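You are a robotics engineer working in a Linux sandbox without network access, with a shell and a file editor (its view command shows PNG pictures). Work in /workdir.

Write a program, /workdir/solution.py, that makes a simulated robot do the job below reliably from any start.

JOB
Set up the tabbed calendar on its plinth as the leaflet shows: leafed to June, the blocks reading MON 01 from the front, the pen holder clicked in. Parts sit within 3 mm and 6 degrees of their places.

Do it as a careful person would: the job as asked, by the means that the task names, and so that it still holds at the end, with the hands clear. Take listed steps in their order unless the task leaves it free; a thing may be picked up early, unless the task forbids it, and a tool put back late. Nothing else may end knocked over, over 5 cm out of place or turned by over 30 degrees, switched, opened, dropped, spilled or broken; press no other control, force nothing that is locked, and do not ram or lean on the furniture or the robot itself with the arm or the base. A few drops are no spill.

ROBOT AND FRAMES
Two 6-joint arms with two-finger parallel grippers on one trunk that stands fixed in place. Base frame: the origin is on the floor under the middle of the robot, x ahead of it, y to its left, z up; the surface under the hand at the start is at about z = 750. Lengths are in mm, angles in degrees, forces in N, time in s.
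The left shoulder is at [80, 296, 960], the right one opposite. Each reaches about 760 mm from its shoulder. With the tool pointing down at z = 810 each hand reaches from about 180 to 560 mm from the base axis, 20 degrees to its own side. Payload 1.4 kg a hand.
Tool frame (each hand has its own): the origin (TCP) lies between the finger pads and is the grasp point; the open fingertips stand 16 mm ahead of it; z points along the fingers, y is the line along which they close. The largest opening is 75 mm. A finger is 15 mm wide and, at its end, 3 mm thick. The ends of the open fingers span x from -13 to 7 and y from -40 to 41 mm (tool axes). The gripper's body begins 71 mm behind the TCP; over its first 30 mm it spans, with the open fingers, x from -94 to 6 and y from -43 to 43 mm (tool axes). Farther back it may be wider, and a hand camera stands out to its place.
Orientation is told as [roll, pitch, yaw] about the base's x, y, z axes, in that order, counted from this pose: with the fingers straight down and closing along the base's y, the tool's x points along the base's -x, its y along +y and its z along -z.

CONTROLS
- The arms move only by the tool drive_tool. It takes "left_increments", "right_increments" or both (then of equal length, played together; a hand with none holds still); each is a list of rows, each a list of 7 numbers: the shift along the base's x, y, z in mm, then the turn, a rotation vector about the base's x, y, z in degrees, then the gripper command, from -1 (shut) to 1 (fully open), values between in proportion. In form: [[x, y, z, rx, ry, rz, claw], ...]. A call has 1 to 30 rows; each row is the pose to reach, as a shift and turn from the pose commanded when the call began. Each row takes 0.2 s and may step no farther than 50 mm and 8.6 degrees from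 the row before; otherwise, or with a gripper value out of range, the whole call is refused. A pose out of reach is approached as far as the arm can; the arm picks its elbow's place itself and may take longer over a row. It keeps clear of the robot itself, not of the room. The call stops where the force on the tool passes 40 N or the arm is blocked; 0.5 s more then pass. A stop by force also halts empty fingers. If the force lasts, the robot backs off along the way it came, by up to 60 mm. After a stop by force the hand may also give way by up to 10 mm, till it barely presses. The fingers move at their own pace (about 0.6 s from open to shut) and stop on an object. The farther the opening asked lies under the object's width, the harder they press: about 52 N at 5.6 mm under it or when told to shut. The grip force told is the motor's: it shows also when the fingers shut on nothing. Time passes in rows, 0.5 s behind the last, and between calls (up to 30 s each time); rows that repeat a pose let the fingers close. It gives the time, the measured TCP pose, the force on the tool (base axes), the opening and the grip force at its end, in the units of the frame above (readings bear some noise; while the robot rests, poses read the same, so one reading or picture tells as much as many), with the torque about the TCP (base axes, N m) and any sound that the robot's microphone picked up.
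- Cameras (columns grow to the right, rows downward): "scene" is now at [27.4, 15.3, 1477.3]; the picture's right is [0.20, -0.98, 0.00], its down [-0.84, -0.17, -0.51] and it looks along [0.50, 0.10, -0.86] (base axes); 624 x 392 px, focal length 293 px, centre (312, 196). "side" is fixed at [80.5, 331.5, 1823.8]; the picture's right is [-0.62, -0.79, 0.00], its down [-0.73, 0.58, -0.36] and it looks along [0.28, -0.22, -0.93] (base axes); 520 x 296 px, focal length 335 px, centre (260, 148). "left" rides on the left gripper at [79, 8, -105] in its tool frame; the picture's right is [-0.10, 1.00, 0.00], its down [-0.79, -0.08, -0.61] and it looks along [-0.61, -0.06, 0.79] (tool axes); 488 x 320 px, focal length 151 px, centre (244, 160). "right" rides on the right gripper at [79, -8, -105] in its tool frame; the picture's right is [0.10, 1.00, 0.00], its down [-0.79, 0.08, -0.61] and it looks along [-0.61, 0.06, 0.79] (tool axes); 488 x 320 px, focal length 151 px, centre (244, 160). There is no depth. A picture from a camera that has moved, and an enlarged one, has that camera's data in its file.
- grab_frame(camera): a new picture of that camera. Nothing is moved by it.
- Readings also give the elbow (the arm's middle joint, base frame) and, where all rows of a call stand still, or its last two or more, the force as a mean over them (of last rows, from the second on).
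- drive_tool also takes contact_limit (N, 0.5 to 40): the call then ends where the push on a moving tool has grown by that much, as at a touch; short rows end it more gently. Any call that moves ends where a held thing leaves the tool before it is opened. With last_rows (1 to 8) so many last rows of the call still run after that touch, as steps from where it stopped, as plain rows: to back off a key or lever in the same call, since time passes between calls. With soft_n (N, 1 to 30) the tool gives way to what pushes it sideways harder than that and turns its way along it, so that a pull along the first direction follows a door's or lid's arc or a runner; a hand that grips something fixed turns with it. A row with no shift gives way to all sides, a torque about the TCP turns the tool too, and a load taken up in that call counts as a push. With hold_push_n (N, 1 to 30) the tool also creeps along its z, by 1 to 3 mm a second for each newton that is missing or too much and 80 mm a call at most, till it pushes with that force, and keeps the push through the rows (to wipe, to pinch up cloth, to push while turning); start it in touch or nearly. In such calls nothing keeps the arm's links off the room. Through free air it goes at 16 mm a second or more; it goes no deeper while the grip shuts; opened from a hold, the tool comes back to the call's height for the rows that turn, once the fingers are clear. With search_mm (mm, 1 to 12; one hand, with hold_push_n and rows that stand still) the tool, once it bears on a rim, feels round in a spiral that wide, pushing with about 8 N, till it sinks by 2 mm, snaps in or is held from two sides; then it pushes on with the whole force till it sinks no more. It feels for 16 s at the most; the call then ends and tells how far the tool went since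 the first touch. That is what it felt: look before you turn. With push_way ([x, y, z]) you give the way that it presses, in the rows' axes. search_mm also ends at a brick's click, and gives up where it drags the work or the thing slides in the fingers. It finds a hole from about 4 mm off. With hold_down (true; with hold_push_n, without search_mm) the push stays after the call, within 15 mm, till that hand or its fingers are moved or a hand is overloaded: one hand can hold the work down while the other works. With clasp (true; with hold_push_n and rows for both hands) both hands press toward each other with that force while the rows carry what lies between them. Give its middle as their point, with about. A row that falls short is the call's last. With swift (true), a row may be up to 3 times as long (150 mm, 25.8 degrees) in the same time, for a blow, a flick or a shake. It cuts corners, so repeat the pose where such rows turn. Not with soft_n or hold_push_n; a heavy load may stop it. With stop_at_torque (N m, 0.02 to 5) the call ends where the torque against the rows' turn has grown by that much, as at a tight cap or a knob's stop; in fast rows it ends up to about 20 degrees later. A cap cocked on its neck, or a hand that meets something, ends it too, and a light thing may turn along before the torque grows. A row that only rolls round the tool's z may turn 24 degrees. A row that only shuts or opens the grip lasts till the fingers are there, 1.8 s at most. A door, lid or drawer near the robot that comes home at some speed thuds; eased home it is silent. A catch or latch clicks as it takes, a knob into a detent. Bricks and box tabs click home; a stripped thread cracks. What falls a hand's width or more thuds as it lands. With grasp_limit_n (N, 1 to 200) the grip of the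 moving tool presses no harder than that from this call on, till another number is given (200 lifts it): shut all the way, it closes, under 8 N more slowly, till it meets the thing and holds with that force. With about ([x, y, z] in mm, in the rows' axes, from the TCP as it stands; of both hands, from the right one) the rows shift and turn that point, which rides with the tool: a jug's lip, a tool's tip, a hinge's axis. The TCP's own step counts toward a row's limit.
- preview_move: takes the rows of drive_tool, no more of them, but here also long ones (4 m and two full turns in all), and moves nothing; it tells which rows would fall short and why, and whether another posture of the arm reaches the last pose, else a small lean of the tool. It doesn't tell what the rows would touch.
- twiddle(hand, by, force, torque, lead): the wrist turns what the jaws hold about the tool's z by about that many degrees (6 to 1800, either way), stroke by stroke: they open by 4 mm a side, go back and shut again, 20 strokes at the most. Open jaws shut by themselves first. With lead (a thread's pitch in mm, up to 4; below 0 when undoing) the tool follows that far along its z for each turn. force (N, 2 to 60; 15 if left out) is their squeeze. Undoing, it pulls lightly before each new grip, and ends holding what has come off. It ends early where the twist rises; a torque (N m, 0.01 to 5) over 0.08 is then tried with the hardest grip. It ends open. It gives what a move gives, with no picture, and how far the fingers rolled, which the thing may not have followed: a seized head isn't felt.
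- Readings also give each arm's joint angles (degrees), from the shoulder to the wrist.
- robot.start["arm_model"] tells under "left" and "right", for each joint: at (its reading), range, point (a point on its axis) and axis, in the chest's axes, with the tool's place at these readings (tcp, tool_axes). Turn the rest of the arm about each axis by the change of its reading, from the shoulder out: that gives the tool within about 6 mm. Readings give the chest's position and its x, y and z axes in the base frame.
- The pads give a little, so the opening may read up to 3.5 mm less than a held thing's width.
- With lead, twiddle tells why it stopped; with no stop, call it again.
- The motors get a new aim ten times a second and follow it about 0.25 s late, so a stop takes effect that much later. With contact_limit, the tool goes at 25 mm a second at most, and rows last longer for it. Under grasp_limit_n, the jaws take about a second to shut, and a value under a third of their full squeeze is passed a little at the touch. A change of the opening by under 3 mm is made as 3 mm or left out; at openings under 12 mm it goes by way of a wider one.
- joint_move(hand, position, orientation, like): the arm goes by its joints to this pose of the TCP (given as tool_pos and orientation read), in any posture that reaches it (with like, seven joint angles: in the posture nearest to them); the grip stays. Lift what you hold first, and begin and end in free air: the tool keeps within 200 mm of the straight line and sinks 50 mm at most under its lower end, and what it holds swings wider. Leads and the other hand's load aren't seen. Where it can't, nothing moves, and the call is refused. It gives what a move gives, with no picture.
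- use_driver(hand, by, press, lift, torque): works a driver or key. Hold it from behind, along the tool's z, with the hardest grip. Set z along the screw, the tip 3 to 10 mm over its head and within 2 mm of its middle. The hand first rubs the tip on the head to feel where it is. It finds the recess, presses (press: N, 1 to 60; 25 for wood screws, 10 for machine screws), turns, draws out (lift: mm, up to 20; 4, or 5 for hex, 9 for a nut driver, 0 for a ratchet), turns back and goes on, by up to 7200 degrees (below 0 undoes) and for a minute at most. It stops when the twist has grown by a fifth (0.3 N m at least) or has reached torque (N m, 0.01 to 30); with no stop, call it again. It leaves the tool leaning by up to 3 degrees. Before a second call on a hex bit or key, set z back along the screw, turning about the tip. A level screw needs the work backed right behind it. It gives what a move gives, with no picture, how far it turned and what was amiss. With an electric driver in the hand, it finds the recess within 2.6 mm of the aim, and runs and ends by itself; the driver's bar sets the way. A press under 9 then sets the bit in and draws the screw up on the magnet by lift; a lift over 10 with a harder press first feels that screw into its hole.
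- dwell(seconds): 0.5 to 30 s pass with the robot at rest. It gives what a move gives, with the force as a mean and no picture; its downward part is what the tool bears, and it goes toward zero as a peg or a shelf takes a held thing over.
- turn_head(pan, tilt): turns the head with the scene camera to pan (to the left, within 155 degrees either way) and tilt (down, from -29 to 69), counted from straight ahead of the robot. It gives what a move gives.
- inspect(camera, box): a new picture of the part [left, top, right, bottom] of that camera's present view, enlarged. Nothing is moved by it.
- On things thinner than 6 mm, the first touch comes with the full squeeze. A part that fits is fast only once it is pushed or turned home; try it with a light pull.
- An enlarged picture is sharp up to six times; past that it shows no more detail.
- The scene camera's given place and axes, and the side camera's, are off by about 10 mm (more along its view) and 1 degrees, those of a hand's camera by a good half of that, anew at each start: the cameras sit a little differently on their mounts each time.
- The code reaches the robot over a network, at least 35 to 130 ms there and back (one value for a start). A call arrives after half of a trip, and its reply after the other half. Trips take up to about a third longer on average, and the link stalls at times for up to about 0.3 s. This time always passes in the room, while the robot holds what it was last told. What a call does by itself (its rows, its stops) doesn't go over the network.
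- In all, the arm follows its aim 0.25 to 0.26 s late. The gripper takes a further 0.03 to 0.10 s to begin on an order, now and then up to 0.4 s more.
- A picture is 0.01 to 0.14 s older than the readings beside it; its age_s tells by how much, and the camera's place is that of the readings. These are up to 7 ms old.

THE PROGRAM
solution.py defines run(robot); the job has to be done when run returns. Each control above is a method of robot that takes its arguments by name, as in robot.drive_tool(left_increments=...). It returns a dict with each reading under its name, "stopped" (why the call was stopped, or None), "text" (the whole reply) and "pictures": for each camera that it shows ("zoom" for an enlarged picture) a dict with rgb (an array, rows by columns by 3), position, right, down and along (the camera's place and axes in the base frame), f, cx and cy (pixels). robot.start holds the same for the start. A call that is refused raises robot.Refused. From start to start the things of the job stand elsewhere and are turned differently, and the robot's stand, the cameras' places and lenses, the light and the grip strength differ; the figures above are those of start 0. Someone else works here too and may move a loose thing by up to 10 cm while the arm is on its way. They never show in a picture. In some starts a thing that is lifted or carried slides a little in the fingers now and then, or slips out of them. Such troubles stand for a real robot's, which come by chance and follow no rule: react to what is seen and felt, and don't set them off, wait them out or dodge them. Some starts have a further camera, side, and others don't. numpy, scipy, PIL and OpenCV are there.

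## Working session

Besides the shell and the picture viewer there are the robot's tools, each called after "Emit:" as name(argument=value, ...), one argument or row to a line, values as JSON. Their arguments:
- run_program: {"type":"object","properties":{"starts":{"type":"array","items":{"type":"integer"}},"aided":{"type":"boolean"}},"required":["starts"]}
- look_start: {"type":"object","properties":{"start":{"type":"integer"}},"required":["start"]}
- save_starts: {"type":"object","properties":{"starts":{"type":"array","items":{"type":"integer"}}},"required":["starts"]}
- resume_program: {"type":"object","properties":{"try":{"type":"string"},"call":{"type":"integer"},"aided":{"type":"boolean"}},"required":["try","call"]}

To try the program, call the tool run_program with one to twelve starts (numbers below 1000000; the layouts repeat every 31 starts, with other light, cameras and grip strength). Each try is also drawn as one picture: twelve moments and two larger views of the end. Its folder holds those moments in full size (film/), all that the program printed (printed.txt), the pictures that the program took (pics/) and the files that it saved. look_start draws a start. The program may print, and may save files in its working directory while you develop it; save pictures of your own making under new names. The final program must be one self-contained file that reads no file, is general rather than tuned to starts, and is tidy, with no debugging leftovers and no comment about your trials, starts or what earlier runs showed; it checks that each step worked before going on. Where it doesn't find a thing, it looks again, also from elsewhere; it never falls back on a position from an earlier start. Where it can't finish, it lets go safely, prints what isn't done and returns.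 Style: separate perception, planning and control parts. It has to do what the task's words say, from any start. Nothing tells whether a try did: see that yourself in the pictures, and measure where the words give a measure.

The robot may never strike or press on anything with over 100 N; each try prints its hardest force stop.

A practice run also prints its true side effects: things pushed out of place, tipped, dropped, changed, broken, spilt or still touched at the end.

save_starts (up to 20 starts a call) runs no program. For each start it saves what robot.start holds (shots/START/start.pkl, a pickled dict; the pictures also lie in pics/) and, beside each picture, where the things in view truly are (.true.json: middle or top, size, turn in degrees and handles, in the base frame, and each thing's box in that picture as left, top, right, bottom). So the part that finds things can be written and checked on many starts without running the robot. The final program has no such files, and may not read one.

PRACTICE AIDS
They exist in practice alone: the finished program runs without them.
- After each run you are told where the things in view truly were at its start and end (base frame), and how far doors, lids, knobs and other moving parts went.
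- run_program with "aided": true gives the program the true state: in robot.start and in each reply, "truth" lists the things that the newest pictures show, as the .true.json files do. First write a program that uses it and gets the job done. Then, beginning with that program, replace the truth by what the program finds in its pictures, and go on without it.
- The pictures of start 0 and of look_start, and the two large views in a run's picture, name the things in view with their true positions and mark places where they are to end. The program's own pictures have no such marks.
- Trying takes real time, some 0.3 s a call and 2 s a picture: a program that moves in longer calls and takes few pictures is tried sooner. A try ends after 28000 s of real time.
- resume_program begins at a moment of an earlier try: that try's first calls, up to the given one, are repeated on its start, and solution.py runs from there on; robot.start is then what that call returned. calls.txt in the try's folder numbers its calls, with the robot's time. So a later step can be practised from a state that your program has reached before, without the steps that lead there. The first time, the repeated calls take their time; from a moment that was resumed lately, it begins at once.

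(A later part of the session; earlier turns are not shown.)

```bash
cd /workdir && cat src/job.py
```

```text
from survey import *
# ======================================================================
# Control: the job, step by step
# ======================================================================
RIB_WIDTH, BOARDS_WIDTH, RINGS_WIDTH = 70.6, 4.0, 11.4
TOUCH_GIVE = 1.2
LOOKOUTS = [[330, 130, 260], [250, -60, 260], [0, -90, 300], [-280, -40, 280]]
TITLES = {"plinth": "plinth", "calendar": "calendar", "rack": "pen rack", "weekday": "weekday block",
          "white": "white cube", "red": "red cube", "holder": "pen holder", "pen": "desk pen"}


class Job:
    def __init__(self, robot):
        self.link, self.layout = Link(robot), Layout()
        self.survey = Survey(Camera(self.link, "scene"), self.layout)
        self.left, self.right = self.arms = [Arm(self.link, name, self.layout) for name in ("left", "right")]
        self.left.other, self.right.other = self.right, self.left
        self.grip, self.move, self.clicked = None, None, False
        self.slack = {}

    # ---- looking round ----

    def park(self):
        for arm in self.arms:
            arm.park()

    def cameras(self):
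        """The head; then the hands, as they hover over one part of the desk after another."""
        yield self.survey.head
        pad = self.layout["pad"]
        for eye in transform(pad, LOOKOUTS):
            target = np.r_[eye[:2] + 30 * pad[:2, 1], PAD_TOP]
            for arm in sorted(self.arms, key=lambda each: -each.side * eye[1]):
                if arm.calibrated and not arm.carries and arm.go(arm.viewpoint(target, [eye - back * X for back in (0, 40, 80)])):
                    yield arm.camera
                    arm.park()
                    break

    def find(self, name):
        need(any(self.survey.find(name, camera) for camera in self.cameras()), f"the {TITLES[name]} is nowhere to be seen")
        return self.layout[name]

    def get_ready(self):
        """Finds the things, and calibrates both hands on the plinth."""
        need(self.survey.find_pad(), "the desk pad is nowhere to be seen")
        plinth = self.find("plinth")
        for name in ("calendar", "rack", "holder", "pen", *BLOCK_SIZES):
            self.survey.find(name, self.survey.head)
        for arm in self.arms:
            arm.calibrate(plinth, self.layout.corners("calendar"))
            arm.park()
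        self.left.calibrated = self.right.calibrated = length(difference(self.find("plinth"), plinth)) < 3

    def is_ready(self):
        return all(arm.calibrated for arm in self.arms)

    # ---- the plinth ----

    def plinth_faces_front(self):
        return abs(wrap(yaw_of(self.find("plinth")) - yaw_of(self.layout["pad"]))) <= 8

    def turn_plinth(self):
        plan = plan_plinth_turn(self.layout, self.arms)
        need(plan is not None, "there is no room to turn the plinth")
        arm, grip, way = plan
        hand, plinth = arm.hand, self.layout["plinth"]
        hand.open_to(FULL_OPENING)
        homeward = unit((hand.chain.points[0] - place_of(plinth)) * [1, 1, 0])
        above = [shifted(plinth @ grip, 60 * Z + back * homeward) for back in (0, 20, 40, 60)]
        need(arm.go(arm.best(above, spare=15)), "the plinth is out of reach")
        seen = arm.sight(EDGES["plinth"], plinth, 0.6, hidden=self.layout.corners("calendar"))
        need(seen is not None, "the plinth is not where it was")
        arm.close_in(shifted(seen @ grip, 2 * Z), shifted(seen @ grip, 12 * Z))
        hand.lean(-10 * Z, rows=3)
        for force in (10, 200):
            hand.open_to(0, grasp_limit_n=force)
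        need(arm.holds(RIB_WIDTH), "the fingers missed the plinth's grooves")
        way = [frame @ grip for frame in way]
        for goals, pace in ((way[:1], 0.3), (way[1:2], 0.3), (way[2:3], 0.3), (way[3:-2], 0.7), (way[-2:-1], 0.4)):
            hand.glide(*goals, pace=pace)
            need(arm.holds(RIB_WIDTH), "the plinth slipped from the fingers")
            hand.settle(goals[-1], within=np.full(6, 2.5), tries=3)
        hand.glide(way[-1], pace=0.1, learn=False)
        hand.lean(-10 * Z, rows=3)
        arm.let_go(FULL_OPENING, 70)
        self.layout.note("plinth", way[-1] @ inverse(grip))

    # ---- step 1: the calendar into the grooves ----

    def measure_calendar(self):
        """The standing calendar's pose in the plinth's frame."""
        if not self.survey.inspect_calendar():
            self.find("plinth")
            need(self.survey.inspect_calendar(), "the calendar is not to be seen on its plinth")
        return self.layout.on_plinth("calendar")

    def calendar_stands(self):
        return self.layout.bases.get("calendar") == "plinth" and in_grooves(self.measure_calendar())

    def stand_calendar(self):
        """Goes on from wherever the calendar is: on the desk, in a hand, or askew on the plinth."""
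        if self.layout.bases.get("calendar") == "plinth":
            self.take_by_rings(self.layout["calendar"], RING_LOOKS[1:])
            self.right.hand.glide(shifted(self.right.hand.pose, 12 * Z), pace=0.2)
            return self.set_in_grooves(12)
        plinth = self.find("plinth")
        if not self.right.carries:
            if not self.left.carries:
                self.lift_calendar()
            self.hand_over()
        need(self.right.go(shifted(plinth @ SETTING @ self.grip, 45 * Z), pace=0.5), "there is no way to the plinth")
        self.set_in_grooves(25)

    def lift_calendar(self):
        """Takes the lying calendar by its lower edge."""
        arm, hand, lying = self.left, self.left.hand, self.find("calendar")
        self.park()
        self.survey.learn_print()
        looks = [lying @ pose(rx(20) @ rz(yaw) @ TOOL_DOWN, [-30, -150, 150]) for yaw in (60, 90, 30)]
        need(arm.go(arm.best(looks)), "the calendar is out of reach")
        lying = arm.sight(self.survey.front, lying, 0.7, slack=10)
        need(lying is not None, "the calendar is not where it was")
        posture = arm.best(FOOT_POSTURES, lambda each: [lying @ at for at in foot_approach(*each)],
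                           opening=FOOT_OPENING, ignore=("calendar", "riser", "desk"), spare=8, gap=9)
        need(posture is not None, "the calendar's lower edge is out of reach")
        ready, before, grip, *lift = foot_approach(*posture)
        hand.open_to(FOOT_OPENING)
        need(arm.go(lying @ ready), "the calendar is out of reach")
        lying = arm.sight(self.survey.front, lying, 0.45)
        need(lying is not None, "the calendar is not where it was")
        arm.close_in(lying @ grip, lying @ before, within=2)
        hand.open_to(0, grasp_limit_n=200)
        hand.glide(*[lying @ at for at in lift], pace=0.4)
        need(arm.holds(BOARDS_WIDTH), "the left hand missed the calendar")
        self.grip = foot_grip(posture[0])
        self.layout.note_taken("calendar")
        arm.carry(balls_of("calendar", self.grip))

    def take_by_rings(self, calendar, looks):
        arm, hand = self.right, self.right.hand
        hand.open_to(50)
        for look, slack in zip(looks, (10, 4)):
            need(arm.go(calendar @ look), "the calendar's rings are out of reach")
            calendar = arm.sight(self.survey.front, calendar, 0.5, slack)
            need(calendar is not None, "the right hand can't see the calendar")
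        hand.glide(*[calendar @ at for at in RING_APPROACH[:-1]], pace=0.6)
        arm.close_in(calendar @ ring_grip(), calendar @ RING_APPROACH[-1])
        grip = inverse(calendar) @ hand.pose
        hand.open_to(0, grasp_limit_n=200)
        need(arm.holds(RINGS_WIDTH), "the right hand missed the calendar's rings")
        self.grip = grip
        self.layout.note_taken("calendar")
        arm.carry(tent_balls(grip))

    def hand_over(self):
        """Passes the calendar to the right hand. Once its lower edge is let go, its back board swings out."""
        left, right = self.arms
        offers = (each for each in handover_poses() if right.merit(
            [each @ at for at in (*RING_LOOKS, *RING_APPROACH, ring_grip())], 50, ("other arm",), spare=8) >= 1)
        offer = left.best(offers, lambda each: [each @ self.grip], spare=8)
        need(offer is not None and left.go(offer @ self.grip, pace=0.6), "there is no room to pass the calendar over")
        left.hand.settle(offer @ self.grip, within=np.full(6, 3.0), tries=2)
        need(left.carries, "the calendar slipped from the left hand")
        self.take_by_rings(left.hand.pose @ inverse(self.grip), RING_LOOKS)
        left.let_go(40, 70)
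        left.park()

    def set_in_grooves(self, height):
        """Lowers the calendar from this height while the left hand watches it, and lets it go."""
        left, right = self.arms
        hand, plinth = right.hand, self.layout["plinth"]
        left.hand.open_to(0)
        eyes = transform(plinth, [[-240, -170, 190], [-260, -150, 220], [-200, -200, 220]])
        need(left.go(left.viewpoint(transform(plinth, [-30, 10, 45]), eyes)), "the left hand can't get a view")
        for _ in range(8):
            goal = shifted(plinth @ SETTING @ self.grip, height * Z)
            hand.glide(goal, pace=0.2)
            hand.settle(goal, transform(inverse(self.grip), [0, FOOT, -40]), (0.8, 0.8, 1.5, 0.8, 0.5, 0.5), tries=5)
            need(right.carries, "the calendar slipped from the right hand")
            seen = self.survey.watch_calendar(left.camera, hand.pose @ inverse(self.grip))
            need(seen is not None, "the left hand can't see the calendar over the plinth")
            self.grip = inverse(plinth @ seen) @ hand.pose
            lowered = shifted(seen, -height * Z)
            if height == 3 and setting_error(lowered, CALENDAR_WAIST) < 1.6 and in_grooves(lowered):
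                break
            height = 3 if height <= 12 and setting_error(lowered, CALENDAR_FEET) < 3 else 12
        hand.glide(shifted(plinth @ SETTING @ self.grip, -1.5 * Z), pace=0.08, learn=False)
        right.let_go(34)
        self.layout.note("calendar", plinth @ SETTING)

    # ---- step 2: leafing ----

    def shows_june(self):
        self.measure_calendar()
        return self.survey.month == JUNE

    def turn_leaf(self):
        """Lifts the front leaf by its tab and lets it fall behind; the right hand takes the tabs on the right."""
        month, calendar = self.survey.month, self.layout["calendar"]
        need(month < JUNE, "the calendar is leafed past June")
        arm = self.left if month % 2 else self.right
        posture = arm.best(LEAF_POSTURES, lambda each: [calendar @ at for at in leaf_stroke(month, each)],
                           opening=0, ignore=("calendar",), spare=8, gap=9)
        need(posture is not None, "a tab is out of reach")
        ready, beside, behind, *over, away = leaf_stroke(month, posture)
        calendar = self.come_to_calendar(arm, ready)
        arm.close_in(calendar @ behind, calendar @ beside, within=1.5)
        arm.hand.glide(*[calendar @ at for at in over])
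        arm.hand.glide(calendar @ away)

    def come_to_calendar(self, arm, ready):
        """Takes the shut fingers to this pose in the calendar's frame. Gives the calendar's pose as seen from there."""
        arm.hand.open_to(0)
        need(arm.go(self.layout["calendar"] @ ready), "there is no way to the calendar")
        calendar = arm.sight(self.survey.front, self.layout["calendar"], 0.45)
        need(calendar is not None, f"the {arm.name} hand can't see the calendar")
        return calendar

    def calendar_is_centred(self):
        calendar = self.measure_calendar()
        return in_grooves(calendar) and length(calendar_miss(calendar)) < (2.2 if self.clicked else 1.6)

    def nudge_calendar(self):
        """Pushes the calendar toward its place with a fingertip. What a push falls short by is added to the next."""
        calendar, miss = self.layout["calendar"], calendar_miss(self.layout.on_plinth("calendar"))
        way = max((X, -X, Y), key=lambda each: each @ miss)
        need(way @ miss > 0.8, "the calendar can't be pushed toward its place")
        shift = way @ miss + self.slack.get(tuple(way), -0.3)
        for arm in self.arms if way[0] > 0 else self.arms[::-1]:
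            touch = arm.best(nudge_touches(way), lambda each: [calendar @ at for at in nudge_stroke(each, way, shift)],
                             opening=0, ignore=("calendar",), spare=10, gap=5)
            if touch is not None:
                break
        need(touch is not None, "the calendar's edge is out of reach")
        ready, before, pushing = nudge_stroke(touch, way, shift)
        calendar = self.come_to_calendar(arm, ready)
        need(arm.hand.glide(calendar @ before, pace=0.5), f"the {arm.name} hand was held up")
        arm.hand.settle(calendar @ before)
        arm.hand.glide(calendar @ pushing, pace=0.06, learn=False)
        arm.hand.glide(calendar @ before, calendar @ ready, pace=0.5)
        self.park()
        self.slack[tuple(way)] = shift - way @ miss + 0.8 * way @ calendar_miss(self.measure_calendar())

    # ---- steps 3 to 5: the blocks, the holder and the pen ----

    def is_seated(self, name):
        self.find("plinth")
        if any(arm.carries for arm in self.arms):
            return False
        self.find(name)
        return sits_in_seat(name, self.layout.on_plinth(name)) and (name != "holder" or self.clicked)

    def seat(self, name):
        """Takes a small part, unless a hand has it already, and brings it to its seat or to a stop on the way.

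        A holder that is in its hole is only pressed on: a pull would lift the plinth.
        """
        if not any(arm.carries for arm in self.arms):
            self.move = (plan_block_move if name in BLOCK_SIZES else plan_rod_move)(self.layout, self.arms[::-1], name)
            need(self.move is not None, f"the {TITLES[name]} is out of reach")
            self.move.arm.other.park()
            if not self.grasp(self.move):
                return self.move.arm.back_off()
            if name == "holder" and self.layout.bases[name] == "plinth":
                held = self.move.arm.hand.pose @ inverse(self.move.grip)
                self.press_home(self.move, pose(axes_from(Z, held[:3, 1]), place_of(held)) @ self.move.grip)
                return self.leave(self.move)
            self.lift(self.move)
        if name == "holder":
            self.plug_in(self.move)
        elif self.move.dips:
            self.put_in_pocket(self.move)
        else:
            self.set_down(self.move)
        self.leave(self.move)

    def grasp(self, move):
        """Shuts the fingers on a part. Tells False, with the part's pose put right, if it lies otherwise than was thought."""
        arm, hand, name, grip = move.arm, move.arm.hand, move.name, move.grip
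        guess, up = self.layout[name], hover_for(name) * Z
        hand.open_to(opening_for(name, grip, taking_spare(name, move.twist)))
        need(arm.go(shifted(twisted(guess, move.twist) @ grip, up)), f"there is no way to the {TITLES[name]}")
        seen = self.survey.sight_part(arm.camera, name)
        need(seen is not None, f"the {TITLES[name]} is not where it was")
        if name in RACK_PLACES:
            seen = pose(axes_from(seen[:3, 2], guess[:3, 1]), place_of(seen))
        if (np.abs(difference(seen, guess)) > [15, 15, 10, 15, 15, 15]).any():
            self.layout.note(name, seen)
            return False
        goal = twisted(seen, move.twist) @ grip
        arm.close_in(goal, shifted(goal, 0.55 * up), within=1.5)
        hand.open_to(0, grasp_limit_n=200)
        need(arm.holds(opening_for(name, grip) - 1, 4), f"the fingers missed the {TITLES[name]}")
        return True

    def lift(self, move):
        arm, name = move.arm, move.name
        arm.hand.glide(shifted(arm.hand.pose, hover_for(name) * Z), pace=0.3)
        need(arm.holds(opening_for(name, move.grip) - 1), f"the {TITLES[name]} slipped from the fingers")
        self.layout.note_taken(name)
        arm.carry(balls_of(name, move.grip, 10))
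        self.grip = move.grip
        self.measure_grip(move)

    def measure_grip(self, move):
        """Tells whether the held part shows where it was, or near it."""
        grip = move.arm.camera.measure_grip(EDGES[move.name], self.grip)
        self.grip = self.grip if grip is None else grip
        return grip is not None

    def bring(self, move, near):
        """Brings the held part to rest in this pose near its place. Gives the pose of its base as the hand sees it."""
        arm, hand, name = move.arm, move.arm.hand, move.name
        base = self.layout[move.base]
        above = shifted(base @ move.end @ self.grip, hover_for(name) * Z)
        need(arm.go(above, pace=0.7), f"there is no way for the {TITLES[name]}")
        hand.settle(above, within=np.full(6, 2.0), tries=2)
        need(arm.carries, f"the {TITLES[name]} slipped from the fingers")
        need(self.measure_grip(move), f"the {TITLES[name]} is not to be seen in the hand")
        foot = place_of(inverse(self.grip))
        if move.base == "plinth":
            base = self.survey.sight_plinth_past(arm.camera, name, hand.pose @ inverse(self.grip), base, (4, 4, 1.5, 0.7, 0.7, 1.2))
            need(base is not None, "the plinth is not where it was")
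            hand.glide(shifted(base @ near @ self.grip, 4 * Z), pace=0.25)
            hand.settle(shifted(base @ near @ self.grip, 4 * Z), foot, tries=3)
            nearer = self.survey.sight_plinth_past(arm.camera, name, hand.pose @ inverse(self.grip), base, (1, 1, 0.5, 0.3, 0.3, 0.4))
            base = base if nearer is None else nearer
        hand.glide(base @ near @ self.grip, pace=0.25)
        hand.settle(base @ near @ self.grip, foot)
        return base

    def set_down(self, move):
        """The pen is lowered in a loose grip, so that it does not lever its holder."""
        hand, base = move.arm.hand, self.bring(move, shifted(move.end, (44 if move.name == "pen" else 7) * Z))
        if move.name == "pen":
            hand.open_to(0, grasp_limit_n=3)
        hand.glide(base @ move.end @ self.grip, pace=0.06, learn=False)
        hand.press(base @ move.end @ self.grip, -1.5 * Z)

    def feel_for_seat(self, move, base):
        """Dips the part's lowest corner into its seat, draws it against the walls there and sets it upright.

        Gives the way drawn, and how far the part rose meanwhile.
        """
        hand, way = move.arm.hand, base[:3, :3] @ drawing_way(move.dips[0])
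        dipped, drawn, upright = (base @ frame @ self.grip for frame in move.dips[0][1:])
        hand.press(dipped, -1.5 * Z, rows=4)
        touch = lowest_height(move.name, hand.pose @ inverse(self.grip))
        hand.press(drawn, 3 * way - 1.5 * Z, rows=5)
        hand.press(upright, 1.5 * way - 3 * Z, rows=4)
        return way, lowest_height(move.name, hand.pose @ inverse(self.grip)) - touch

    def lift_off(self, move, height):
        """Lifts a part that missed its seat; the next try draws it another way."""
        move.dips.append(move.dips.pop(0))
        move.arm.hand.relax()
        move.arm.hand.glide(shifted(move.arm.hand.pose, height * Z), pace=0.3)

    def put_in_pocket(self, move):
        hand = move.arm.hand
        way, rise = self.feel_for_seat(move, self.bring(move, move.dips[0][0]))
        if rise > 1.5:
            self.lift_off(move, hover_for(move.name))
            raise Trouble(f"the {TITLES[move.name]} did not sink into its pocket")
        middle = shifted(hand.pose, -2.2 * way)
        hand.relax()
        hand.glide(shifted(middle, 1.5 * Z), learn=False)
        hand.press(middle, -1.5 * Z)

    def touch_plinth(self, move, near):
        """Sets the holder down on the plinth's top from this pose, and lifts it again.

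        Gives the plinth's pose, put right along the line of sight, where the camera tells it least well.
        """
        hand, base = move.arm.hand, self.bring(move, near)
        hand.press(shifted(base @ near @ self.grip, -12 * Z), -1.5 * Z, rows=5)
        held = hand.pose @ inverse(self.grip)
        sight = place_of(held) - place_of(move.arm.camera.pose)
        base = shifted(base, sight * (lowest_height(move.name, inverse(base) @ held) + TOUCH_GIVE) / sight[2])
        hand.glide(base @ near @ self.grip, pace=0.25, learn=False)
        return base

    def plug_in(self, move):
        hand, over = move.arm.hand, move.dips[0][0]
        base = self.touch_plinth(move, shifted(over, -9 * drawing_way(move.dips[0])))
        over, seen = (base @ frame @ self.grip for frame in (shifted(over, -2.5 * Z), move.end))
        hand.glide(over, pace=0.25)
        hand.settle(over, place_of(inverse(self.grip)))
        self.link.sounds = ""
        way, _ = self.feel_for_seat(move, base)
        felt = pose(seen, [*(place_of(hand.pose) - 0.7 * way)[:2], seen[2, 3]])
        hand.press(felt, -7 * Z, rows=3)
        if "snap" not in self.link.sounds and hand.pose[2, 3] > felt[2, 3] + 0.62 * PEG_LENGTH:
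            self.lift_off(move, 25)
            stayed = self.survey.sight_plinth_past(move.arm.camera, move.name, hand.pose @ inverse(self.grip), base, (3, 3, 3, 0.7, 0.7, 1))
            need(stayed is None or stayed[2, 3] > base[2, 3] + 6, "the pen holder did not sink into its hole")
            hand.press(felt, -7 * Z, rows=10)
        self.press_home(move, felt)

    def press_home(self, move, goal):
        """Presses the holder harder and harder till it clicks; then the loosened fingers press its collar flat."""
        hand = move.arm.hand
        for force in range(11, 36, 4):
            if "snap" in self.link.sounds or not hand.press(goal, -force * Z):
                break
        self.clicked = "snap" in self.link.sounds
        hand.relax()
        collar = shifted(hand.pose, -12 * Z)
        hand.open_to(0, grasp_limit_n=3)
        for force in (5, 12, 20):
            hand.press(collar, -force * Z, rows=2)

    def leave(self, move):
        arm, hand = move.arm, move.arm.hand
        hand.relax()
        hand.open_to(opening_for(move.name, move.grip, LEAVING_SPARE if move.name in BLOCK_SIZES else 20))
        arm.load = arm.load[:0]
        hand.glide(shifted(hand.pose, hover_for(move.name) * Z), pace=0.3)
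        self.layout.note(move.name, self.layout[move.base] @ move.end)

    # ---- the whole ----

    def achieve(self, is_done, attempt, tries):
        """Makes attempts till a look shows that the step is done. Tells whether it is."""
        for remaining in range(tries, -1, -1):
            try:
                self.park()
                if is_done():
                    return True
                if remaining:
                    attempt()
            except (Trouble, self.link.robot.Refused) as trouble:
                print(f"Trouble: {trouble}.")
                for arm in self.arms:
                    arm.back_off()
        return False

    def do(self):
        """Takes the steps in their order, then goes over them once more. Gives what is not done."""
        for arm in self.arms:
            arm.hand.swing(arm.rest)
        steps = {"finding the things": (self.is_ready, self.get_ready, 3),
                 "standing the calendar in the grooves": (self.calendar_stands, self.stand_calendar, 6),
                 "leafing to June": (self.shows_june, self.turn_leaf, 11),
                 "centring the calendar": (self.calendar_is_centred, self.nudge_calendar, 7),
                 **{f"seating the {TITLES[name]}": (partial(self.is_seated, name), partial(self.seat, name), 7) for name in SEATS}}
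        titles = list(steps)
        for k, title in enumerate(titles):
            if k == 1:
                self.achieve(self.plinth_faces_front, self.turn_plinth, 4)
            done = self.achieve(*steps[title])
            if not done and (k < 3 or any(arm.carries for arm in self.arms) or "holder" in title and not self.clicked):
                return titles[k:]
        return [title for title in titles[2:] if not self.achieve(*steps[title][:2], 2)]

    def withdraw(self):
        """Puts down what the hands still carry, and takes them clear."""
        for arm in self.arms:
            if arm.carries:
                arm.put_down(transform(self.layout["pad"], [[x, y, 0] for x in range(-300, 400, 50) for y in (-100, -40)]))
        self.park()


def run(robot):
    job = Job(robot)
    undone = job.do()
    job.withdraw()
    print("Not done: " + "; ".join(undone) + "." if undone else "The calendar is set up.")
```

```bash
cd /workdir && cat src/survey.py src/eyes.py
```

```text
from cell import *
# ======================================================================
# Perception: finding the things on the desk
# ======================================================================
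HEAD_TURNS = ((4, 56), (22, 52), (-14, 52))
DESK_REGION = box_corners([-490, -215, 0], [520, 235, 0])
STANDING_HEIGHTS = {"plinth": PLINTH_TOP, "calendar": 795.0, "rack": PAD_TOP, **dict.fromkeys(BLOCK_SIZES, PAD_TOP + 15)}


def desk_white(view):
    """The colour of the bare desk, which is the lightest large thing in view."""
    points = Patch.GRID[::2, ::2] + PAD_TOP * Z
    colours = view.colours(points)[view.shows(view.project(points))]
    low, high = np.percentile(colours.sum(1), (80, 96))
    return np.median(colours[(colours.sum(1) >= low) & (colours.sum(1) <= high)], 0)


def pad_white(view, pad):
    """The same colour, reckoned from that of the pad; None if too little of the pad shows."""
    points = transform(pad, [[x, y, 0] for x in range(-410, 420, 20) for y in range(-140, 150, 20)])
    logs = np.log(view.colours(points)[view.shows(view.project(points))] + 1)
    if len(logs) < 20:
        return None
    commonest = logs[(cdist(logs, logs) < 0.15).sum(1).argmax()]
    red, blue, brightness = PATCHES["pad"].tone
    return np.exp(commonest - [red, 0, blue] + (red + blue) / 3 - brightness)


class Survey:
    """Keeps the layout up to date from what the cameras show."""

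    def __init__(self, head, layout):
        self.head, self.layout, self.turns = head, layout, itertools.cycle(HEAD_TURNS)
        self.front, self.tabs, self.month = None, None, 0

    # ---- the desk as a whole ----

    def level_head(self, seen, height):
        """Corrects the head's pose from a thing that lies level at this height. Gives that thing's pose."""
        eye = place_of(self.head.pose)
        tilt = turned_about(np.eye(4), turn(np.degrees(np.cross(seen[:3, 2], Z))), eye)
        sight = place_of(tilt @ seen) - eye
        correction = shifted(tilt, sight * ((height - eye[2]) / sight[2] - 1))
        self.head.pose = correction @ self.head.pose
        return correction @ seen

    def find_pad(self):
        """Turns the head to the desk pad and levels the head's pose on it. Tells whether it was found."""
        for _ in HEAD_TURNS:
            view = self.head.turn(*next(self.turns))
            spots = (spot @ pose(rz(180 * (spot[0, 1] < 0))) for spot in PATCHES["pad"].spots(view, PAD_TOP, desk_white(view), 2))
            for spot, reach in itertools.product(spots, (50, 110)):
                for guess in sweep_poses(view, PAD_EDGES, spot, reach, range(-16, 17, 4))[:2]:
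                    fit = locate(view, PAD_EDGES, guess, (15, 15, 15, 1.2, 1.2, 1.5), 0.75)
                    pad = self.head.sight(PAD_EDGES, fit.frame, (5, 5, 5, 1, 1, 1), 0.75) if fit.support > 0.8 else None
                    if pad is not None:
                        self.layout.note_pad(self.level_head(pad, PAD_TOP))
                        return True
        return False

    def blockers(self, name, camera, point=None, besides=None):
        """The corners of the things that may hide one at this point, or anywhere on the desk, from a camera."""
        bases = {self.layout.bases.get(name), "riser" if name == "calendar" else None}
        others = {"calendar", "riser", "rack", *SEATS} - {name, besides} - bases
        eye = place_of(camera.pose)
        return [corners for corners in self.layout.corners(*others) if point is None or name in ("plinth", "rack")
                or length(corners.mean(0) - eye) < length(point - eye)]

    def view_of(self, camera, name, model, guess, doubt):
        return camera.look_for(model, guess, doubt, self.blockers(name, camera, place_of(guess)))

    def spots(self, camera, name):
        """Poses near which a thing may be, going by its colour."""
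        pad, patch = self.layout["pad"], PATCHES[name]
        view = camera.look(transform(pad, DESK_REGION), 0)
        for corners in self.blockers(name, camera) + self.layout.corners("leaflet"):
            view.hide(corners, 0)
        white = pad_white(view, pad)

        def on_desk(points):
            local = transform(inverse(pad), points)[..., :2]
            return ((local > DESK_REGION[0, :2] + 25) & (local < DESK_REGION[-1, :2] - 25)).all(-1)

        for spot in () if white is None else patch.spots(view, STANDING_HEIGHTS[name], white, 4, on_desk):
            if name in BLOCK_SIZES:
                spot = spot @ offset(*-patch.middle)
                raised = pose(spot, view.on_level(view.project(place_of(spot)), PLINTH_TOP + 13))
                spot = raised if self.layout.base_under(raised) == "plinth" else spot
            yield spot

    # ---- one thing near a guess ----

    def sight_large(self, camera, name, guess, rough):
        """The pose of the plinth, the lying calendar or the rack, or None. A rough guess is a spot of its colour."""
        doubt = camera.doubt_at(place_of(guess)) + [5, 5, 0, 0, 0, 3]
        guesses = [guess @ pose(rz(way)) @ offset(*-PATCHES[name].middle) for way in (0, 180)] if rough else [guess]
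        for guess in sorted(guesses, key=lambda each: -each[:3, 0] @ self.layout["pad"][:3, 0]):
            view = self.view_of(camera, name, EDGES[name], guess, doubt + 6 * rough)
            guess = sweep_poses(view, EDGES[name], guess, 25, range(-12, 13, 3))[0] if rough else guess
            fit = locate(view, EDGES[name], guess, doubt, 0.55)
            if fit.support > 0.5 and fit.count > 16:
                return fit.frame if name == "calendar" else levelled(fit.frame, STANDING_HEIGHTS[name])
        return None

    def sight_block(self, camera, name, guess, rough=False):
        """A block's pose, or None."""
        doubt = camera.doubt_at(place_of(guess)) + [2, 2, 0.3, 3, 3, 4]
        floor = PLINTH_TOP + 1.5 if self.layout.base_under(guess) == "plinth" else 0
        view = self.view_of(camera, name, EDGES[name], guess, doubt + 8 * rough)
        yaws = range(0, 180 if name == "weekday" else 90, 10)
        for guess in sweep_poses(view, EDGES[name], guess, 16, yaws)[:2] if rough else [guess]:
            fit, reading = locate_block(view, name, guess, doubt, floor)
            if fit.count > 12 and fit.support > (0.55 if reading > 0.2 else 0.7 + 0.1 * rough):
                return fit.frame
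        return None

    def sight_base(self, camera, base):
        """The pose of the rack or the plinth as this camera sees it, or None."""
        guess = self.layout[base]
        model = FINE_PLINTH_EDGES if base == "plinth" else EDGES[base]
        return camera.sight(model, guess, camera.doubt_at(place_of(guess)), 0.5, self.blockers(base, camera))

    def sight_rod(self, camera, name, base, frame):
        """The pose of the holder or the pen in the rack or on the plinth, which has this pose; or None."""
        guess = frame @ (RACK_PLACES if base == "rack" else SEATS)[name]
        model = EDGES[name].above(guess, guess[2, 3] + SUNK_LENGTHS[name, base])
        return camera.sight(model, guess, ROD_PLAY[name, base], 0.5)

    # ---- one thing, wherever it is ----

    def find(self, name, camera):
        """Looks for a thing where it was, then all over the desk. Tells whether it was found."""
        if name in RACK_PLACES:
            return self.find_rod(name, camera)
        sight = self.sight_block if name in BLOCK_SIZES else self.sight_large
        known = [(self.layout[name], False)] if name in self.layout.poses else []
        for guess, rough in itertools.chain(known, zip(self.spots(camera, name), itertools.repeat(True))):
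            frame = sight(camera, name, guess, rough)
            if frame is not None:
                self.layout.note(name, frame)
                return True
        return False

    def find_rod(self, name, camera):
        for base in sorted(("rack", "plinth"), key=lambda each: each != self.layout.bases.get(name, "rack")):
            if camera is self.head:
                seen = self.layout[base] if self.find(base, camera) else None
            else:
                seen = self.sight_base(camera, base) if base in self.layout.poses else None
            frame = None if seen is None else self.sight_rod(camera, name, base, seen)
            if frame is not None:
                self.layout.note(name, self.layout[base] @ inverse(seen) @ frame)
                return True
        return False

    def sight_part(self, camera, name):
        """A small part's pose as a hand sees it from near by, or None."""
        if name in BLOCK_SIZES:
            return self.sight_block(camera, name, self.layout[name])
        base = self.layout.bases[name]
        seen = self.sight_base(camera, base)
        if seen is not None and (name, base) == ("holder", "plinth"):
            return seen @ self.layout.on_plinth(name)
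        return None if seen is None else self.sight_rod(camera, name, base, seen)

    def sight_plinth_past(self, camera, name, held, guess, doubt):
        """The plinth's pose as a hand sees it past the part that it holds in this pose, or None."""
        model, besides = (PLINTH_WITH_HOLDER, "holder") if name == "pen" else (FINE_PLINTH_EDGES, None)
        hidden = [transform(held, box_corners(*SHAPES[name][-1])), *self.blockers("plinth", camera, besides=besides)]
        return camera.sight(model, guess, doubt, 0.5, hidden)

    # ---- the calendar ----

    def learn_print(self):
        """Takes down the print on the lying calendar, by which it is then known from any side."""
        view = self.head.look(transform(self.layout["calendar"], box_corners(*CALENDAR_BOX)), 12)
        frame = locate(view, EDGES["calendar"], self.layout["calendar"], (4, 4, 2, 1, 1, 2), 0.55).frame
        self.front = printed_calendar(view, frame, 0)
        self.tabs, self.month = self.front.prints[:12], 0

    def watch_calendar(self, camera, calendar):
        """The pose of the carried calendar in the plinth's frame as a hand sees the two, or None."""
        plinth = self.layout["plinth"]
        view = camera.look(np.r_[transform(plinth, PLINTH_CORNERS), transform(calendar, TENT_CORNERS)], 14)
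        front = locate(view, self.front, calendar, (8, 8, 8, 2, 2, 2), 0.6)
        view.hide(transform(front.frame, TENT_CORNERS))
        base = locate(view, EDGES["plinth"], plinth, camera.doubt_at(place_of(plinth)))
        return inverse(base.frame) @ front.frame if front.support > 0.5 and base.support > 0.55 else None

    def inspect_calendar(self):
        """Measures the standing calendar and its plinth, and reads the month off the first tab in front.

        Tells whether both were seen.
        """
        plinth, calendar = self.layout["plinth"], self.layout["calendar"]
        view = self.head.look(np.r_[transform(plinth, PLINTH_CORNERS), transform(calendar, TENT_CORNERS)], 10)
        model = calendar_edges(JUNE)
        model.prints = self.tabs[JUNE:]
        front = locate(view, model, calendar, (6, 6, 2, 2, 2, 3)).frame
        in_front = [month for month in range(12) if tab_shows(view, self.tabs, front, month)]
        if len(in_front) <= 3:
            return False
        if in_front[0] != self.month:
            self.month, self.front = in_front[0], printed_calendar(view, front, in_front[0])
        for corners in [transform(front, TENT_CORNERS), *self.layout.corners(*SEATS)]:
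            view.hide(corners)
        base = locate(view, EDGES["plinth"], plinth, (5, 5, 0.3, 0.1, 0.1, 2))
        if base.support > 0.5:
            self.layout.note("plinth", levelled(base.frame, PLINTH_TOP))
            self.layout.note("calendar", front)
        return base.support > 0.5
from arms import *
# ======================================================================
# Perception: the cameras
# ======================================================================


def given_camera(picture):
    axes = np.column_stack([picture["right"], picture["down"], picture["along"]])
    return pose(nearest_rotation(axes), picture["position"])


class Camera:
    """A camera whose pose is kept more exactly than its pictures tell."""

    def __init__(self, link, name):
        self.link, self.name = link, name
        self.lens = link.robot.start["pictures"][name]
        self.pose = given_camera(self.lens)

    def turn(self, pan, tilt):
        """Turns the head. Gives the new view."""
        self.link.call("turn_head", pan=pan, tilt=tilt)
        self.lens = self.link.picture(self.name)
        self.pose = given_camera(self.lens)
        return View(self.lens, self.pose)

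    def scale_at(self, point):
        return View(self.lens, self.pose).scale_at(point)

    def doubt_at(self, point):
        """How far off a thing at this point may seem: three shifts and three turns."""
        return np.array([1, 1, 0.3, 0.1, 0.1, 0.4])

    def look(self, points=None, margin=6):
        """A new view; with points, one enlarged on them."""
        camera, box = self.pose, None
        if points is not None:
            whole = View(self.lens, camera)
            pixels = whole.project(points)
            low, high = (np.clip(corner, 0, whole.size) for corner in (pixels.min(0) - margin, pixels.max(0) + margin))
            half = np.maximum(high - low, whole.size / 6) / 2
            middle = np.clip((low + high) / 2, half, whole.size - half)
            box = np.r_[middle - half, middle + half] if (2 * half < 0.9 * whole.size).all() else None
        return View(self.link.picture(self.name, box), camera)

    def look_for(self, model, guess, doubt, hidden=()):
        """A view of where a part may be. hidden lists the bodies that block the view, by their corners."""
        corners = transform(guess, model.ends[:, 0])
        view = self.look(corners, 4 + 2 * max(doubt[:3]) * self.scale_at(corners.mean(0)))
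        for points in hidden:
            view.hide(points)
        return view

    def sight(self, model, guess, doubt, least, hidden=()):
        """The pose of a part near the guessed one, or None if less than the least share of it shows."""
        fit = locate(self.look_for(model, guess, doubt, hidden), model, guess, doubt, least + 0.1)
        return fit.frame if fit.support >= least and fit.count >= 16 else None


class HandCamera(Camera):
    """The camera on a hand. Its place on the hand is measured on the outline of the fingers."""

    def __init__(self, hand):
        self.link, self.name, self.hand = hand.link, hand.name, hand
        self.lens = self.link.robot.start["pictures"][self.name]
        self.mount = inverse(hand.motor_pose()) @ given_camera(self.lens)

    @property
    def pose(self):
        return self.hand.pose @ self.mount

    def doubt_at(self, point):
        return self.hand.doubt_at(point)

    def aimed(self, rotation, target, distance, above=24.0):
        """The pose of a hand turned like this that shows a target so many degrees above its fingers."""
        sight = rotation @ self.mount[:3, :3] @ rx(above) @ Z
        return pose(rotation, target - distance * sight - rotation @ place_of(self.mount))

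    def measure_mount(self):
        """Tells whether the fingers stood out well enough."""
        eye = offset(*place_of(self.mount))
        model = Edges().add(finger_edges(self.hand.opening), inverse(eye))
        view = Camera.look(self, transform(self.hand.pose @ eye, model.ends[:, 0]), margin=18)
        view.camera = self.mount
        fit = locate(view, model, eye, (5, 4, 5, 0.4, 0.4, 0.4), enough=0.85)
        if fit.support > 0.75:
            self.mount = eye @ inverse(fit.frame) @ self.mount
        return fit.support > 0.75

    def measure_grip(self, model, grip):
        """The hand's pose in the frame of the part that it holds, or None if that does not show there."""
        held, slipped = (0.4, 0.5, 2, 0.3, 0.7, 0.3), (4, 0.6, 5, 0.6, 6, 0.6)
        view = self.look_for(model, self.hand.pose @ inverse(grip), slipped)
        view.camera = self.mount
        for doubt, least in ((held, 0.62), (slipped, 0.45)):
            fit = locate(view, model, inverse(grip), doubt)
            if fit.support > least:
                return inverse(fit.frame)
        return None

    def look(self, points=None, margin=6):
        view = super().look(points, margin)
        tool = self.hand.pose
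        for side in (1, -1):
            view.hide(transform(tool, finger_points(FINGER_HULL, side, self.hand.opening)), 2)
        view.hide(transform(tool, box_corners([-60, -50, -90], [14, 50, -56])), 2)
        return view
```

```bash
cd /workdir && cat src/cell.py && cat dev/lab3.py && cat solution.py && cat rs sm tr dbg
```

```text
from plans import *
# ======================================================================
# Control: the robot at its desk
# ======================================================================


class Trouble(Exception):
    """A step did not work."""


def need(condition, what):
    if not condition:
        raise Trouble(what)


class Arm(Pilot):
    """A hand with its camera and its planner."""

    def __init__(self, link, name, room):
        hand = Hand(link, name)
        super().__init__(hand, HandCamera(hand), room)
        self.name, self.side = name, 1 if name == "left" else -1
        self.rest = pose(TOOL_DOWN, [250, self.side * 490, 1010])
        self.calibrated, self.width = False, 0.0

    def park(self):
        """Takes the hand out of the head's view; what it carries keeps its attitude."""
        if len(self.load):
            places = itertools.product((400, 340, 460), self.side * np.array([420, 340, 260]), (1020, 980))
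            return self.go(self.best(pose(self.hand.pose, place) for place in places), pace=0.6)
        return self.parked or self.go(self.rest)

    @property
    def parked(self):
        return length(difference(self.rest, self.hand.pose)) < 25

    def sight(self, model, guess, least, slack=0.0, hidden=()):
        """As Camera.sight, for a part that may have moved by slack (mm)."""
        doubt = self.hand.doubt_at(place_of(guess)) + slack * np.array([1, 1, 0.3, 0.1, 0.1, 0.4])
        return self.camera.sight(model, guess, doubt, least, hidden)

    def close_in(self, grip, before, within=1.0):
        """Comes to rest exactly on the pose before a grip, then goes straight on to the grip."""
        hand = self.hand
        need(hand.glide(before, pace=0.6), f"the {self.name} hand was held up")
        hand.settle(before, within=np.multiply(within, FINE), tries=4)
        need(hand.glide(grip, pace=0.3), f"the {self.name} hand was held up")
        hand.settle(grip, within=np.multiply(1.5 * within, FINE), tries=2)

    def holds(self, width, leeway=2.5):
        return abs(self.hand.opening - width) < leeway

    def carry(self, balls):
        self.load, self.width = balls, self.hand.opening

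    @property
    def carries(self):
        """Whether what the hand took is still between its fingers."""
        return len(self.load) > 0 and self.holds(self.width)

    def back_off(self):
        """Frees a hand that carries nothing from whatever it touches."""
        hand = self.hand
        if not self.carries and not self.parked:
            self.let_go(hand.opening + 14 if hand.claw == -1 and hand.opening > 1.5 else hand.opening)
        self.load = self.load if self.carries else self.load[:0]

    def put_down(self, spots):
        """Lets go of the load just over the spot where it can be brought lowest."""
        for height, spot in itertools.product(range(10, 260, 10), spots):
            goal = pose(self.hand.pose, spot + height * Z)
            if self.merit([goal], spare=1, gap=1) > 0 and self.go(goal, pace=0.5):
                return self.let_go(self.hand.opening + 25)

    def let_go(self, opening, back=50.0):
        self.hand.relax()
        self.hand.open_to(opening)
        self.load = self.load[:0]
        self.hand.glide(self.hand.pose @ offset(z=-back), pace=0.5)

    def telling_pose(self, target):
        """Of some free poses that show the target, the one that tells most about the joints' offsets."""
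        options = []
        for _ in range(60):
            yaw, pitch, roll = self.chance.uniform([-15, 10, -85], [85, 55, 85]) * [-self.side, -1, 1]
            goal = self.camera.aimed(rz(yaw) @ ry(pitch) @ rz(roll) @ TOOL_DOWN, target, self.chance.uniform(260, 320))
            if self.merit([goal], spare=14, gap=55) >= 1:
                spread = self.hand.spread_at(self.hand.joints_for(goal), place_of(goal))
                travel = np.abs(self.hand.joints_for(goal) - self.hand.joints).max()
                options.append((np.linalg.slogdet(spread)[1] - travel / 250, goal))
        return max(options, key=lambda option: option[0])[1] if options else None

    def calibrate(self, plinth, hidden=()):
        """Learns the camera's mount and the joints' offsets by looking at the plinth from several sides."""
        self.hand.forget_offsets()
        measured, looks = self.camera.measure_mount(), 0
        for _ in range(10):
            goal = self.telling_pose(place_of(plinth))
            if goal is not None and self.go(goal):
                measured = measured or self.camera.measure_mount()
                seen = self.sight(EDGES["plinth"], plinth, 0.65, hidden=hidden)
                if measured and seen is not None:
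                    self.hand.learn_offsets(seen, plinth)
                    looks += 1
            if looks == 5:
                break
        need(looks >= 3, f"the {self.name} hand could not see the plinth")
import sys; sys.path.insert(0,'/workdir/src'); sys.path.insert(0,'/workdir/dev')
import pickle,os,time,traceback
import job as _job,cell as _cell,eyes as _eyes,vision as _vision,arms as _arms
from job import *
np.set_printoptions(precision=1,suppress=True,linewidth=200)
LOG=open('log.txt','a') if '/runs/' in os.getcwd() else sys.stdout
def log(*a,**k): print(*a,file=LOG,flush=True,**k)
def truth(link,name,k=0):
    t=[t for t in link.readings.get('truth',[]) if t['name']==name]
    return t[k] if len(t)>k else None
def tr(link,*names):
    for t in link.readings.get('truth',[]):
        if any(n in t['name'] for n in names): log('   T',t['name'],t['centre'],t.get('yaw',''),t.get('tilt',''),t.get('now',''))
def draw(view,pairs,scale=1.5):
    im=cv2.resize(view.rgb.astype(np.uint8)[:,:,::-1],None,fx=scale,fy=scale,interpolation=cv2.INTER_CUBIC)
    for model,T in pairs:
        _,px,_,_=edge_pieces(view,model,T)
        for a,b in px: cv2.line(im,tuple(((a*scale-.5)*16).astype(int)),tuple(((b*scale-.5)*16).astype(int)),(0,255,0),1,cv2.LINE_AA,4)
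    return im
_n=[0]
def snap(view,*pairs,tag='',**more):
    _n[0]+=1;cv2.imwrite(f'dbg_{_n[0]:03d}_{tag}.png',draw(view,pairs))
    pickle.dump(dict(rgb=view.rgb.astype(np.uint8),f=view.focal,cx=view.centre[0],cy=view.centre[1],camera=view.camera,free=view.free,**more),open(f'view_{_n[0]:03d}.pkl','wb'))
def load_view(path):
    d=pickle.load(open(path,'rb'));v=View(d,d['camera']);v.free=d['free'];return v,d
_locate=_vision.locate
def traced(view,model,guess,doubt,*a,**k):
    fit=_locate(view,model,guess,doubt,*a,**k);f=sys._getframe(1);who=f.f_code.co_name
    while who in('sight','locate_block'): f=f.f_back;who=f.f_code.co_name
    if 'name' in f.f_locals: who+='_'+str(f.f_locals['name'])
    snap(view,(model,fit.frame),tag=who,guess=guess,frame=fit.frame,doubt=doubt)
    log(f' [{_n[0]}]',who,round(fit.support,2),fit.count,difference(fit.frame,guess),'sp',fit.spread[:3]);return fit
if '/runs/' in os.getcwd():
    for m in list(sys.modules.values()):
        if getattr(m,'locate',None) is _locate: m.locate=traced
    _send=Hand.send
    def send(s,aims,**o):
        r=_send(s,aims,**o)
        if s.halted: log('  HALT',s.name,s.halted,s.link.readings.get(s.halted,''),s.joints)
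        return r
    Hand.send=send
def save(j,name):
    r=j.link.robot;j.link.robot=None;j.link.readings.pop('pictures',None);pickle.dump(j,open(name+'.pkl','wb'));j.link.robot=r
def load(robot,path):
    j=pickle.load(open(path,'rb'));j.link.robot=robot;j.link.readings.update(robot.start);return j
if '/runs/' in os.getcwd():
    TRACE=open('trace.txt','a');_call=Link.call
    def call(s,control,**a):
        r=_call(s,control,**a)
        if control not in('inspect','grab_frame'):
            h='left' if 'left_increments' in a else 'right';R=s.readings;f=sys._getframe(1);names=[]
            while f and len(names)<6:
                if f.f_code.co_name not in('send','follow','run','<module>'): names.append(f.f_code.co_name)
                if f.f_code.co_name=='run': break
                f=f.f_back
            print(s.robot._n-1,R['clock'],h[0],len(a.get(h+'_increments',[])),'/'.join(names[:3][::-1]),R[h+'_tool_pos'],R[h+'_orientation'],'w',R[h+'_gripper_width'],R[h+'_grip_force'],'F',R[h+'_force'],r.get('stopped') or '',r.get('heard',''),*[f'{k}:{r[k]}' for k in r if k not in s.robot.start and k not in('stopped','text','pictures','truth','heard') and 'allow' not in k and 'mean' not in k],file=TRACE,flush=True)
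        return r
    Link.call=call
    _settle=Hand.settle
    def settle(s,goal,point=None,*a,**k):
        r=_settle(s,goal,point,*a,**k);c=offset(*(FINGERTIP if point is None else point));print('   settled',r,difference(goal@c,s.pose@c),file=TRACE,flush=True);return r
    Hand.settle=settle
if '/runs/' in os.getcwd():
    JL=open('joints.txt','a');_send2=Hand.send
    def send2(s,aims,**o):
        q0=s.joints;r=_send2(s,aims,**o);q=s.joints;a=s.chain.solve(s.aim,q)[0];b=s.chain.solve(aims[-2],q)[0] if len(aims)>1 else q0
        print(s.link.robot._n-1,int(s.name=='left'),len(aims),int(r),round(s.opening,1),*np.r_[q0,q,a,b,s.leads.ravel()].round(3),file=JL,flush=True);return r
    Hand.send=send2

TRUE={'tabbed calendar':(-17.6,11.3,82.8),'weekday block':place_of(SEATS['weekday']),'pen holder':place_of(SEATS['holder'])+[0,0,28],'desk pen':place_of(SEATS['pen'])+[0,0,67]}
def true_state(j):
    T=j.link.readings.get('truth',[]);p=[t for t in T if t['name']=='calendar plinth'];out=[]
    if not p: return ''
    P=pose(rz(p[0]['yaw']),np.array(p[0]['centre'])+[0,0,9])
    for t in T:
        if t['name'] in TRUE or t['name']=='date cube':
            c=transform(inverse(P),t['centre']);d=min((c-g for g in([TRUE[t['name']]] if t['name'] in TRUE else[place_of(SEATS[k]) for k in('white','red')])),key=length)
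            if length(d)<40: out.append(f"{t['name'].split()[-1][:4]}{d} {wrap(t['yaw']-p[0]['yaw']):.0f}/{t.get('tilt',0):.0f}")
    return ' '.join(out)
if '/runs/' in os.getcwd():
    _ach=Job.achieve;_k=[0]
    def nm(f): return f.__name__ if hasattr(f,'__name__') else f.func.__name__+'_'+f.args[0]
    def ach(j,is_done,attempt,tries):
        def w(f,check):
            def g():
                try: r=f()
                except Trouble as e:
                    log('## TROUBLE',nm(f),e,'call',j.link.robot._n-1,'t',j.link.readings['clock'],[round(a.hand.opening,1) for a in j.arms])
                    for a in j.arms:
                        if not a.parked: snap(a.camera.look(),tag='trouble_'+a.name)
                    snap(j.survey.head.look(),tag='trouble_head',truth=j.link.readings.get('truth'));raise
                k=f.args[0] if hasattr(f,'args') else 'calendar' if 'plinth'==j.layout.bases.get('calendar') else None
                m=difference(j.layout.on_plinth(k),SEATS.get(k,STANDING)) if check and k else ''
                if check and k=='calendar': m=f"{-calendar_miss(j.layout.on_plinth(k))} m{j.survey.month}"
                log('##',nm(f),r,m,'call',j.link.robot._n-1,'t',j.link.readings['clock'],true_state(j) if check else '')
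                if check: save(j,f'state_{j.link.robot._n-1}')
                return r
            return g
        return _ach(j,w(is_done,1),w(attempt,0),tries)
    Job.achieve=ach
def resume(robot,path):
    j=load(robot,path);undone=j.do();j.withdraw();print(undone);return j
def true_of(j,name):
    T=j.link.readings.get('truth',[]);p=[t for t in T if t['name']=='calendar plinth']
    key={'weekday':'weekday block','holder':'pen holder','pen':'desk pen'}.get(name,'date cube')
    if not p: return None
    P=pose(rz(p[0]['yaw']),np.array(p[0]['centre'])+[0,0,9]);c=[(transform(inverse(P),t['centre']),t) for t in T if t['name']==key]
    if not c: return None
    c,t=min(c,key=lambda e:length((e[0]-place_of(SEATS[name]))[:2]));return c,wrap(t['yaw']-p[0]['yaw']),t.get('tilt',0)
if '/runs/' in os.getcwd():
    _bring=Job.bring
    def bring(j,move,near):
        base=_bring(j,move,near);t=true_of(j,move.name)
        if t and move.base=='plinth':
            b=inverse(base)@move.arm.hand.pose@inverse(j.grip);mid={'holder':28,'pen':67}.get(move.name,0)
            log('## hover',move.name,move.arm.name,'true-believed',t[0]-transform(b,[0,0,mid]),'tilt',t[2],round(tilt_of(b)),'toolz',(inverse(base)@move.arm.hand.pose)[:3,2],'grip',difference(j.grip,move.grip),'call',j.link.robot._n-1)
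            j.base_seen=base;save(j,f'hover_{j.link.robot._n-1}')
        return base
    Job.bring=bring
    _press=Hand.press
    def press(s,goal,force,rows=1):
        r=_press(s,goal,force,rows);j=sys._getframe(1).f_locals.get('self');t=isinstance(j,Job) and true_of(j,j.move.name)
        if t: print('   pressed',np.array(force),'off goal',difference(s.pose,goal),'true',t[0]-place_of(SEATS[j.move.name]),t[1:],file=TRACE,flush=True)
        return r
    Hand.press=press
if '/runs/' in os.getcwd():
    _touch=Job.touch_plinth
    def touch_plinth(j,move,near):
        base=_touch(j,move,near);t=true_of(j,move.name)
        if t: log('## touched true-believed',t[0]-transform(inverse(base)@move.arm.hand.pose@inverse(j.grip),[0,0,28]),'shift',place_of(base)-place_of(j.base_seen),'call',j.link.robot._n-1)
        return base
    Job.touch_plinth=touch_plinth
import sys; sys.path.insert(0,'/workdir/dev')
from lab3 import *
#!/bin/bash
# rs RUN CALL : make solution.py resume from that state; no args: plain dev wrapper
cp /workdir/dev/wrap.py /workdir/solution.py
[ -n "$1" ] && echo "def run(robot): resume(robot,'/workdir/runs/$1/state_$2.pkl')" >> /workdir/solution.py
exit 0
#!/bin/bash
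# sm RUN : short summary of the checks and attempts
for r in "$@"; do d=$(ls -d /workdir/runs/$r*); for x in $d; do echo "== $(basename $x)"; grep -E '^##|HALT' $x/log.txt | awk '/^## (is_ready|get_ready|plinth_faces_front True|calendar_stands False|turn_leaf|seat_.* None|shows_june False)/{next} /is_seated.*False \[ *-?[0-9][0-9][0-9]/{next} {print}' | sed -E 's/ +/ /g; s/^## //; s/\[ /[/g' | awk '{ if ($1 ~ /is_seated/ && !last) {sub(/ t [0-9.]+ .*/,"")} print }' | cut -c1-170; grep '^## ' $x/log.txt | grep -E 'cale\[' | tail -1 | sed -E 's/.* t [0-9.]+ /END /; s/ +/ /g; s/\[ /[/g'; done; done
#!/bin/bash
# tr RUN from to
awk -v a=$2 -v b=$3 '{ if ($1 ~ /^[0-9]+$/) { if ($1>b) exit; p=($1>=a) } if (p) print }' /workdir/runs/$1/trace.txt | sed -E 's#/send2##; s/ +/ /g; s/\[ /[/g' | cut -c1-170
#!/bin/bash
# dbg RUNDIR cols scale patterns...
r=$(ls -d /workdir/runs/$1*|head -1); c=$2; s=$3; shift 3; rm -f /tmp/a.png; f=""
if [ $# -eq 0 ]; then f=$(ls $r/dbg_*.png); else for n in "$@"; do f="$f $(ls $r/$n*.png)"; done; fi
echo $f | sed "s#$r/##g"; python3 /workdir/mont.py /tmp/a.png $c $s $f
```

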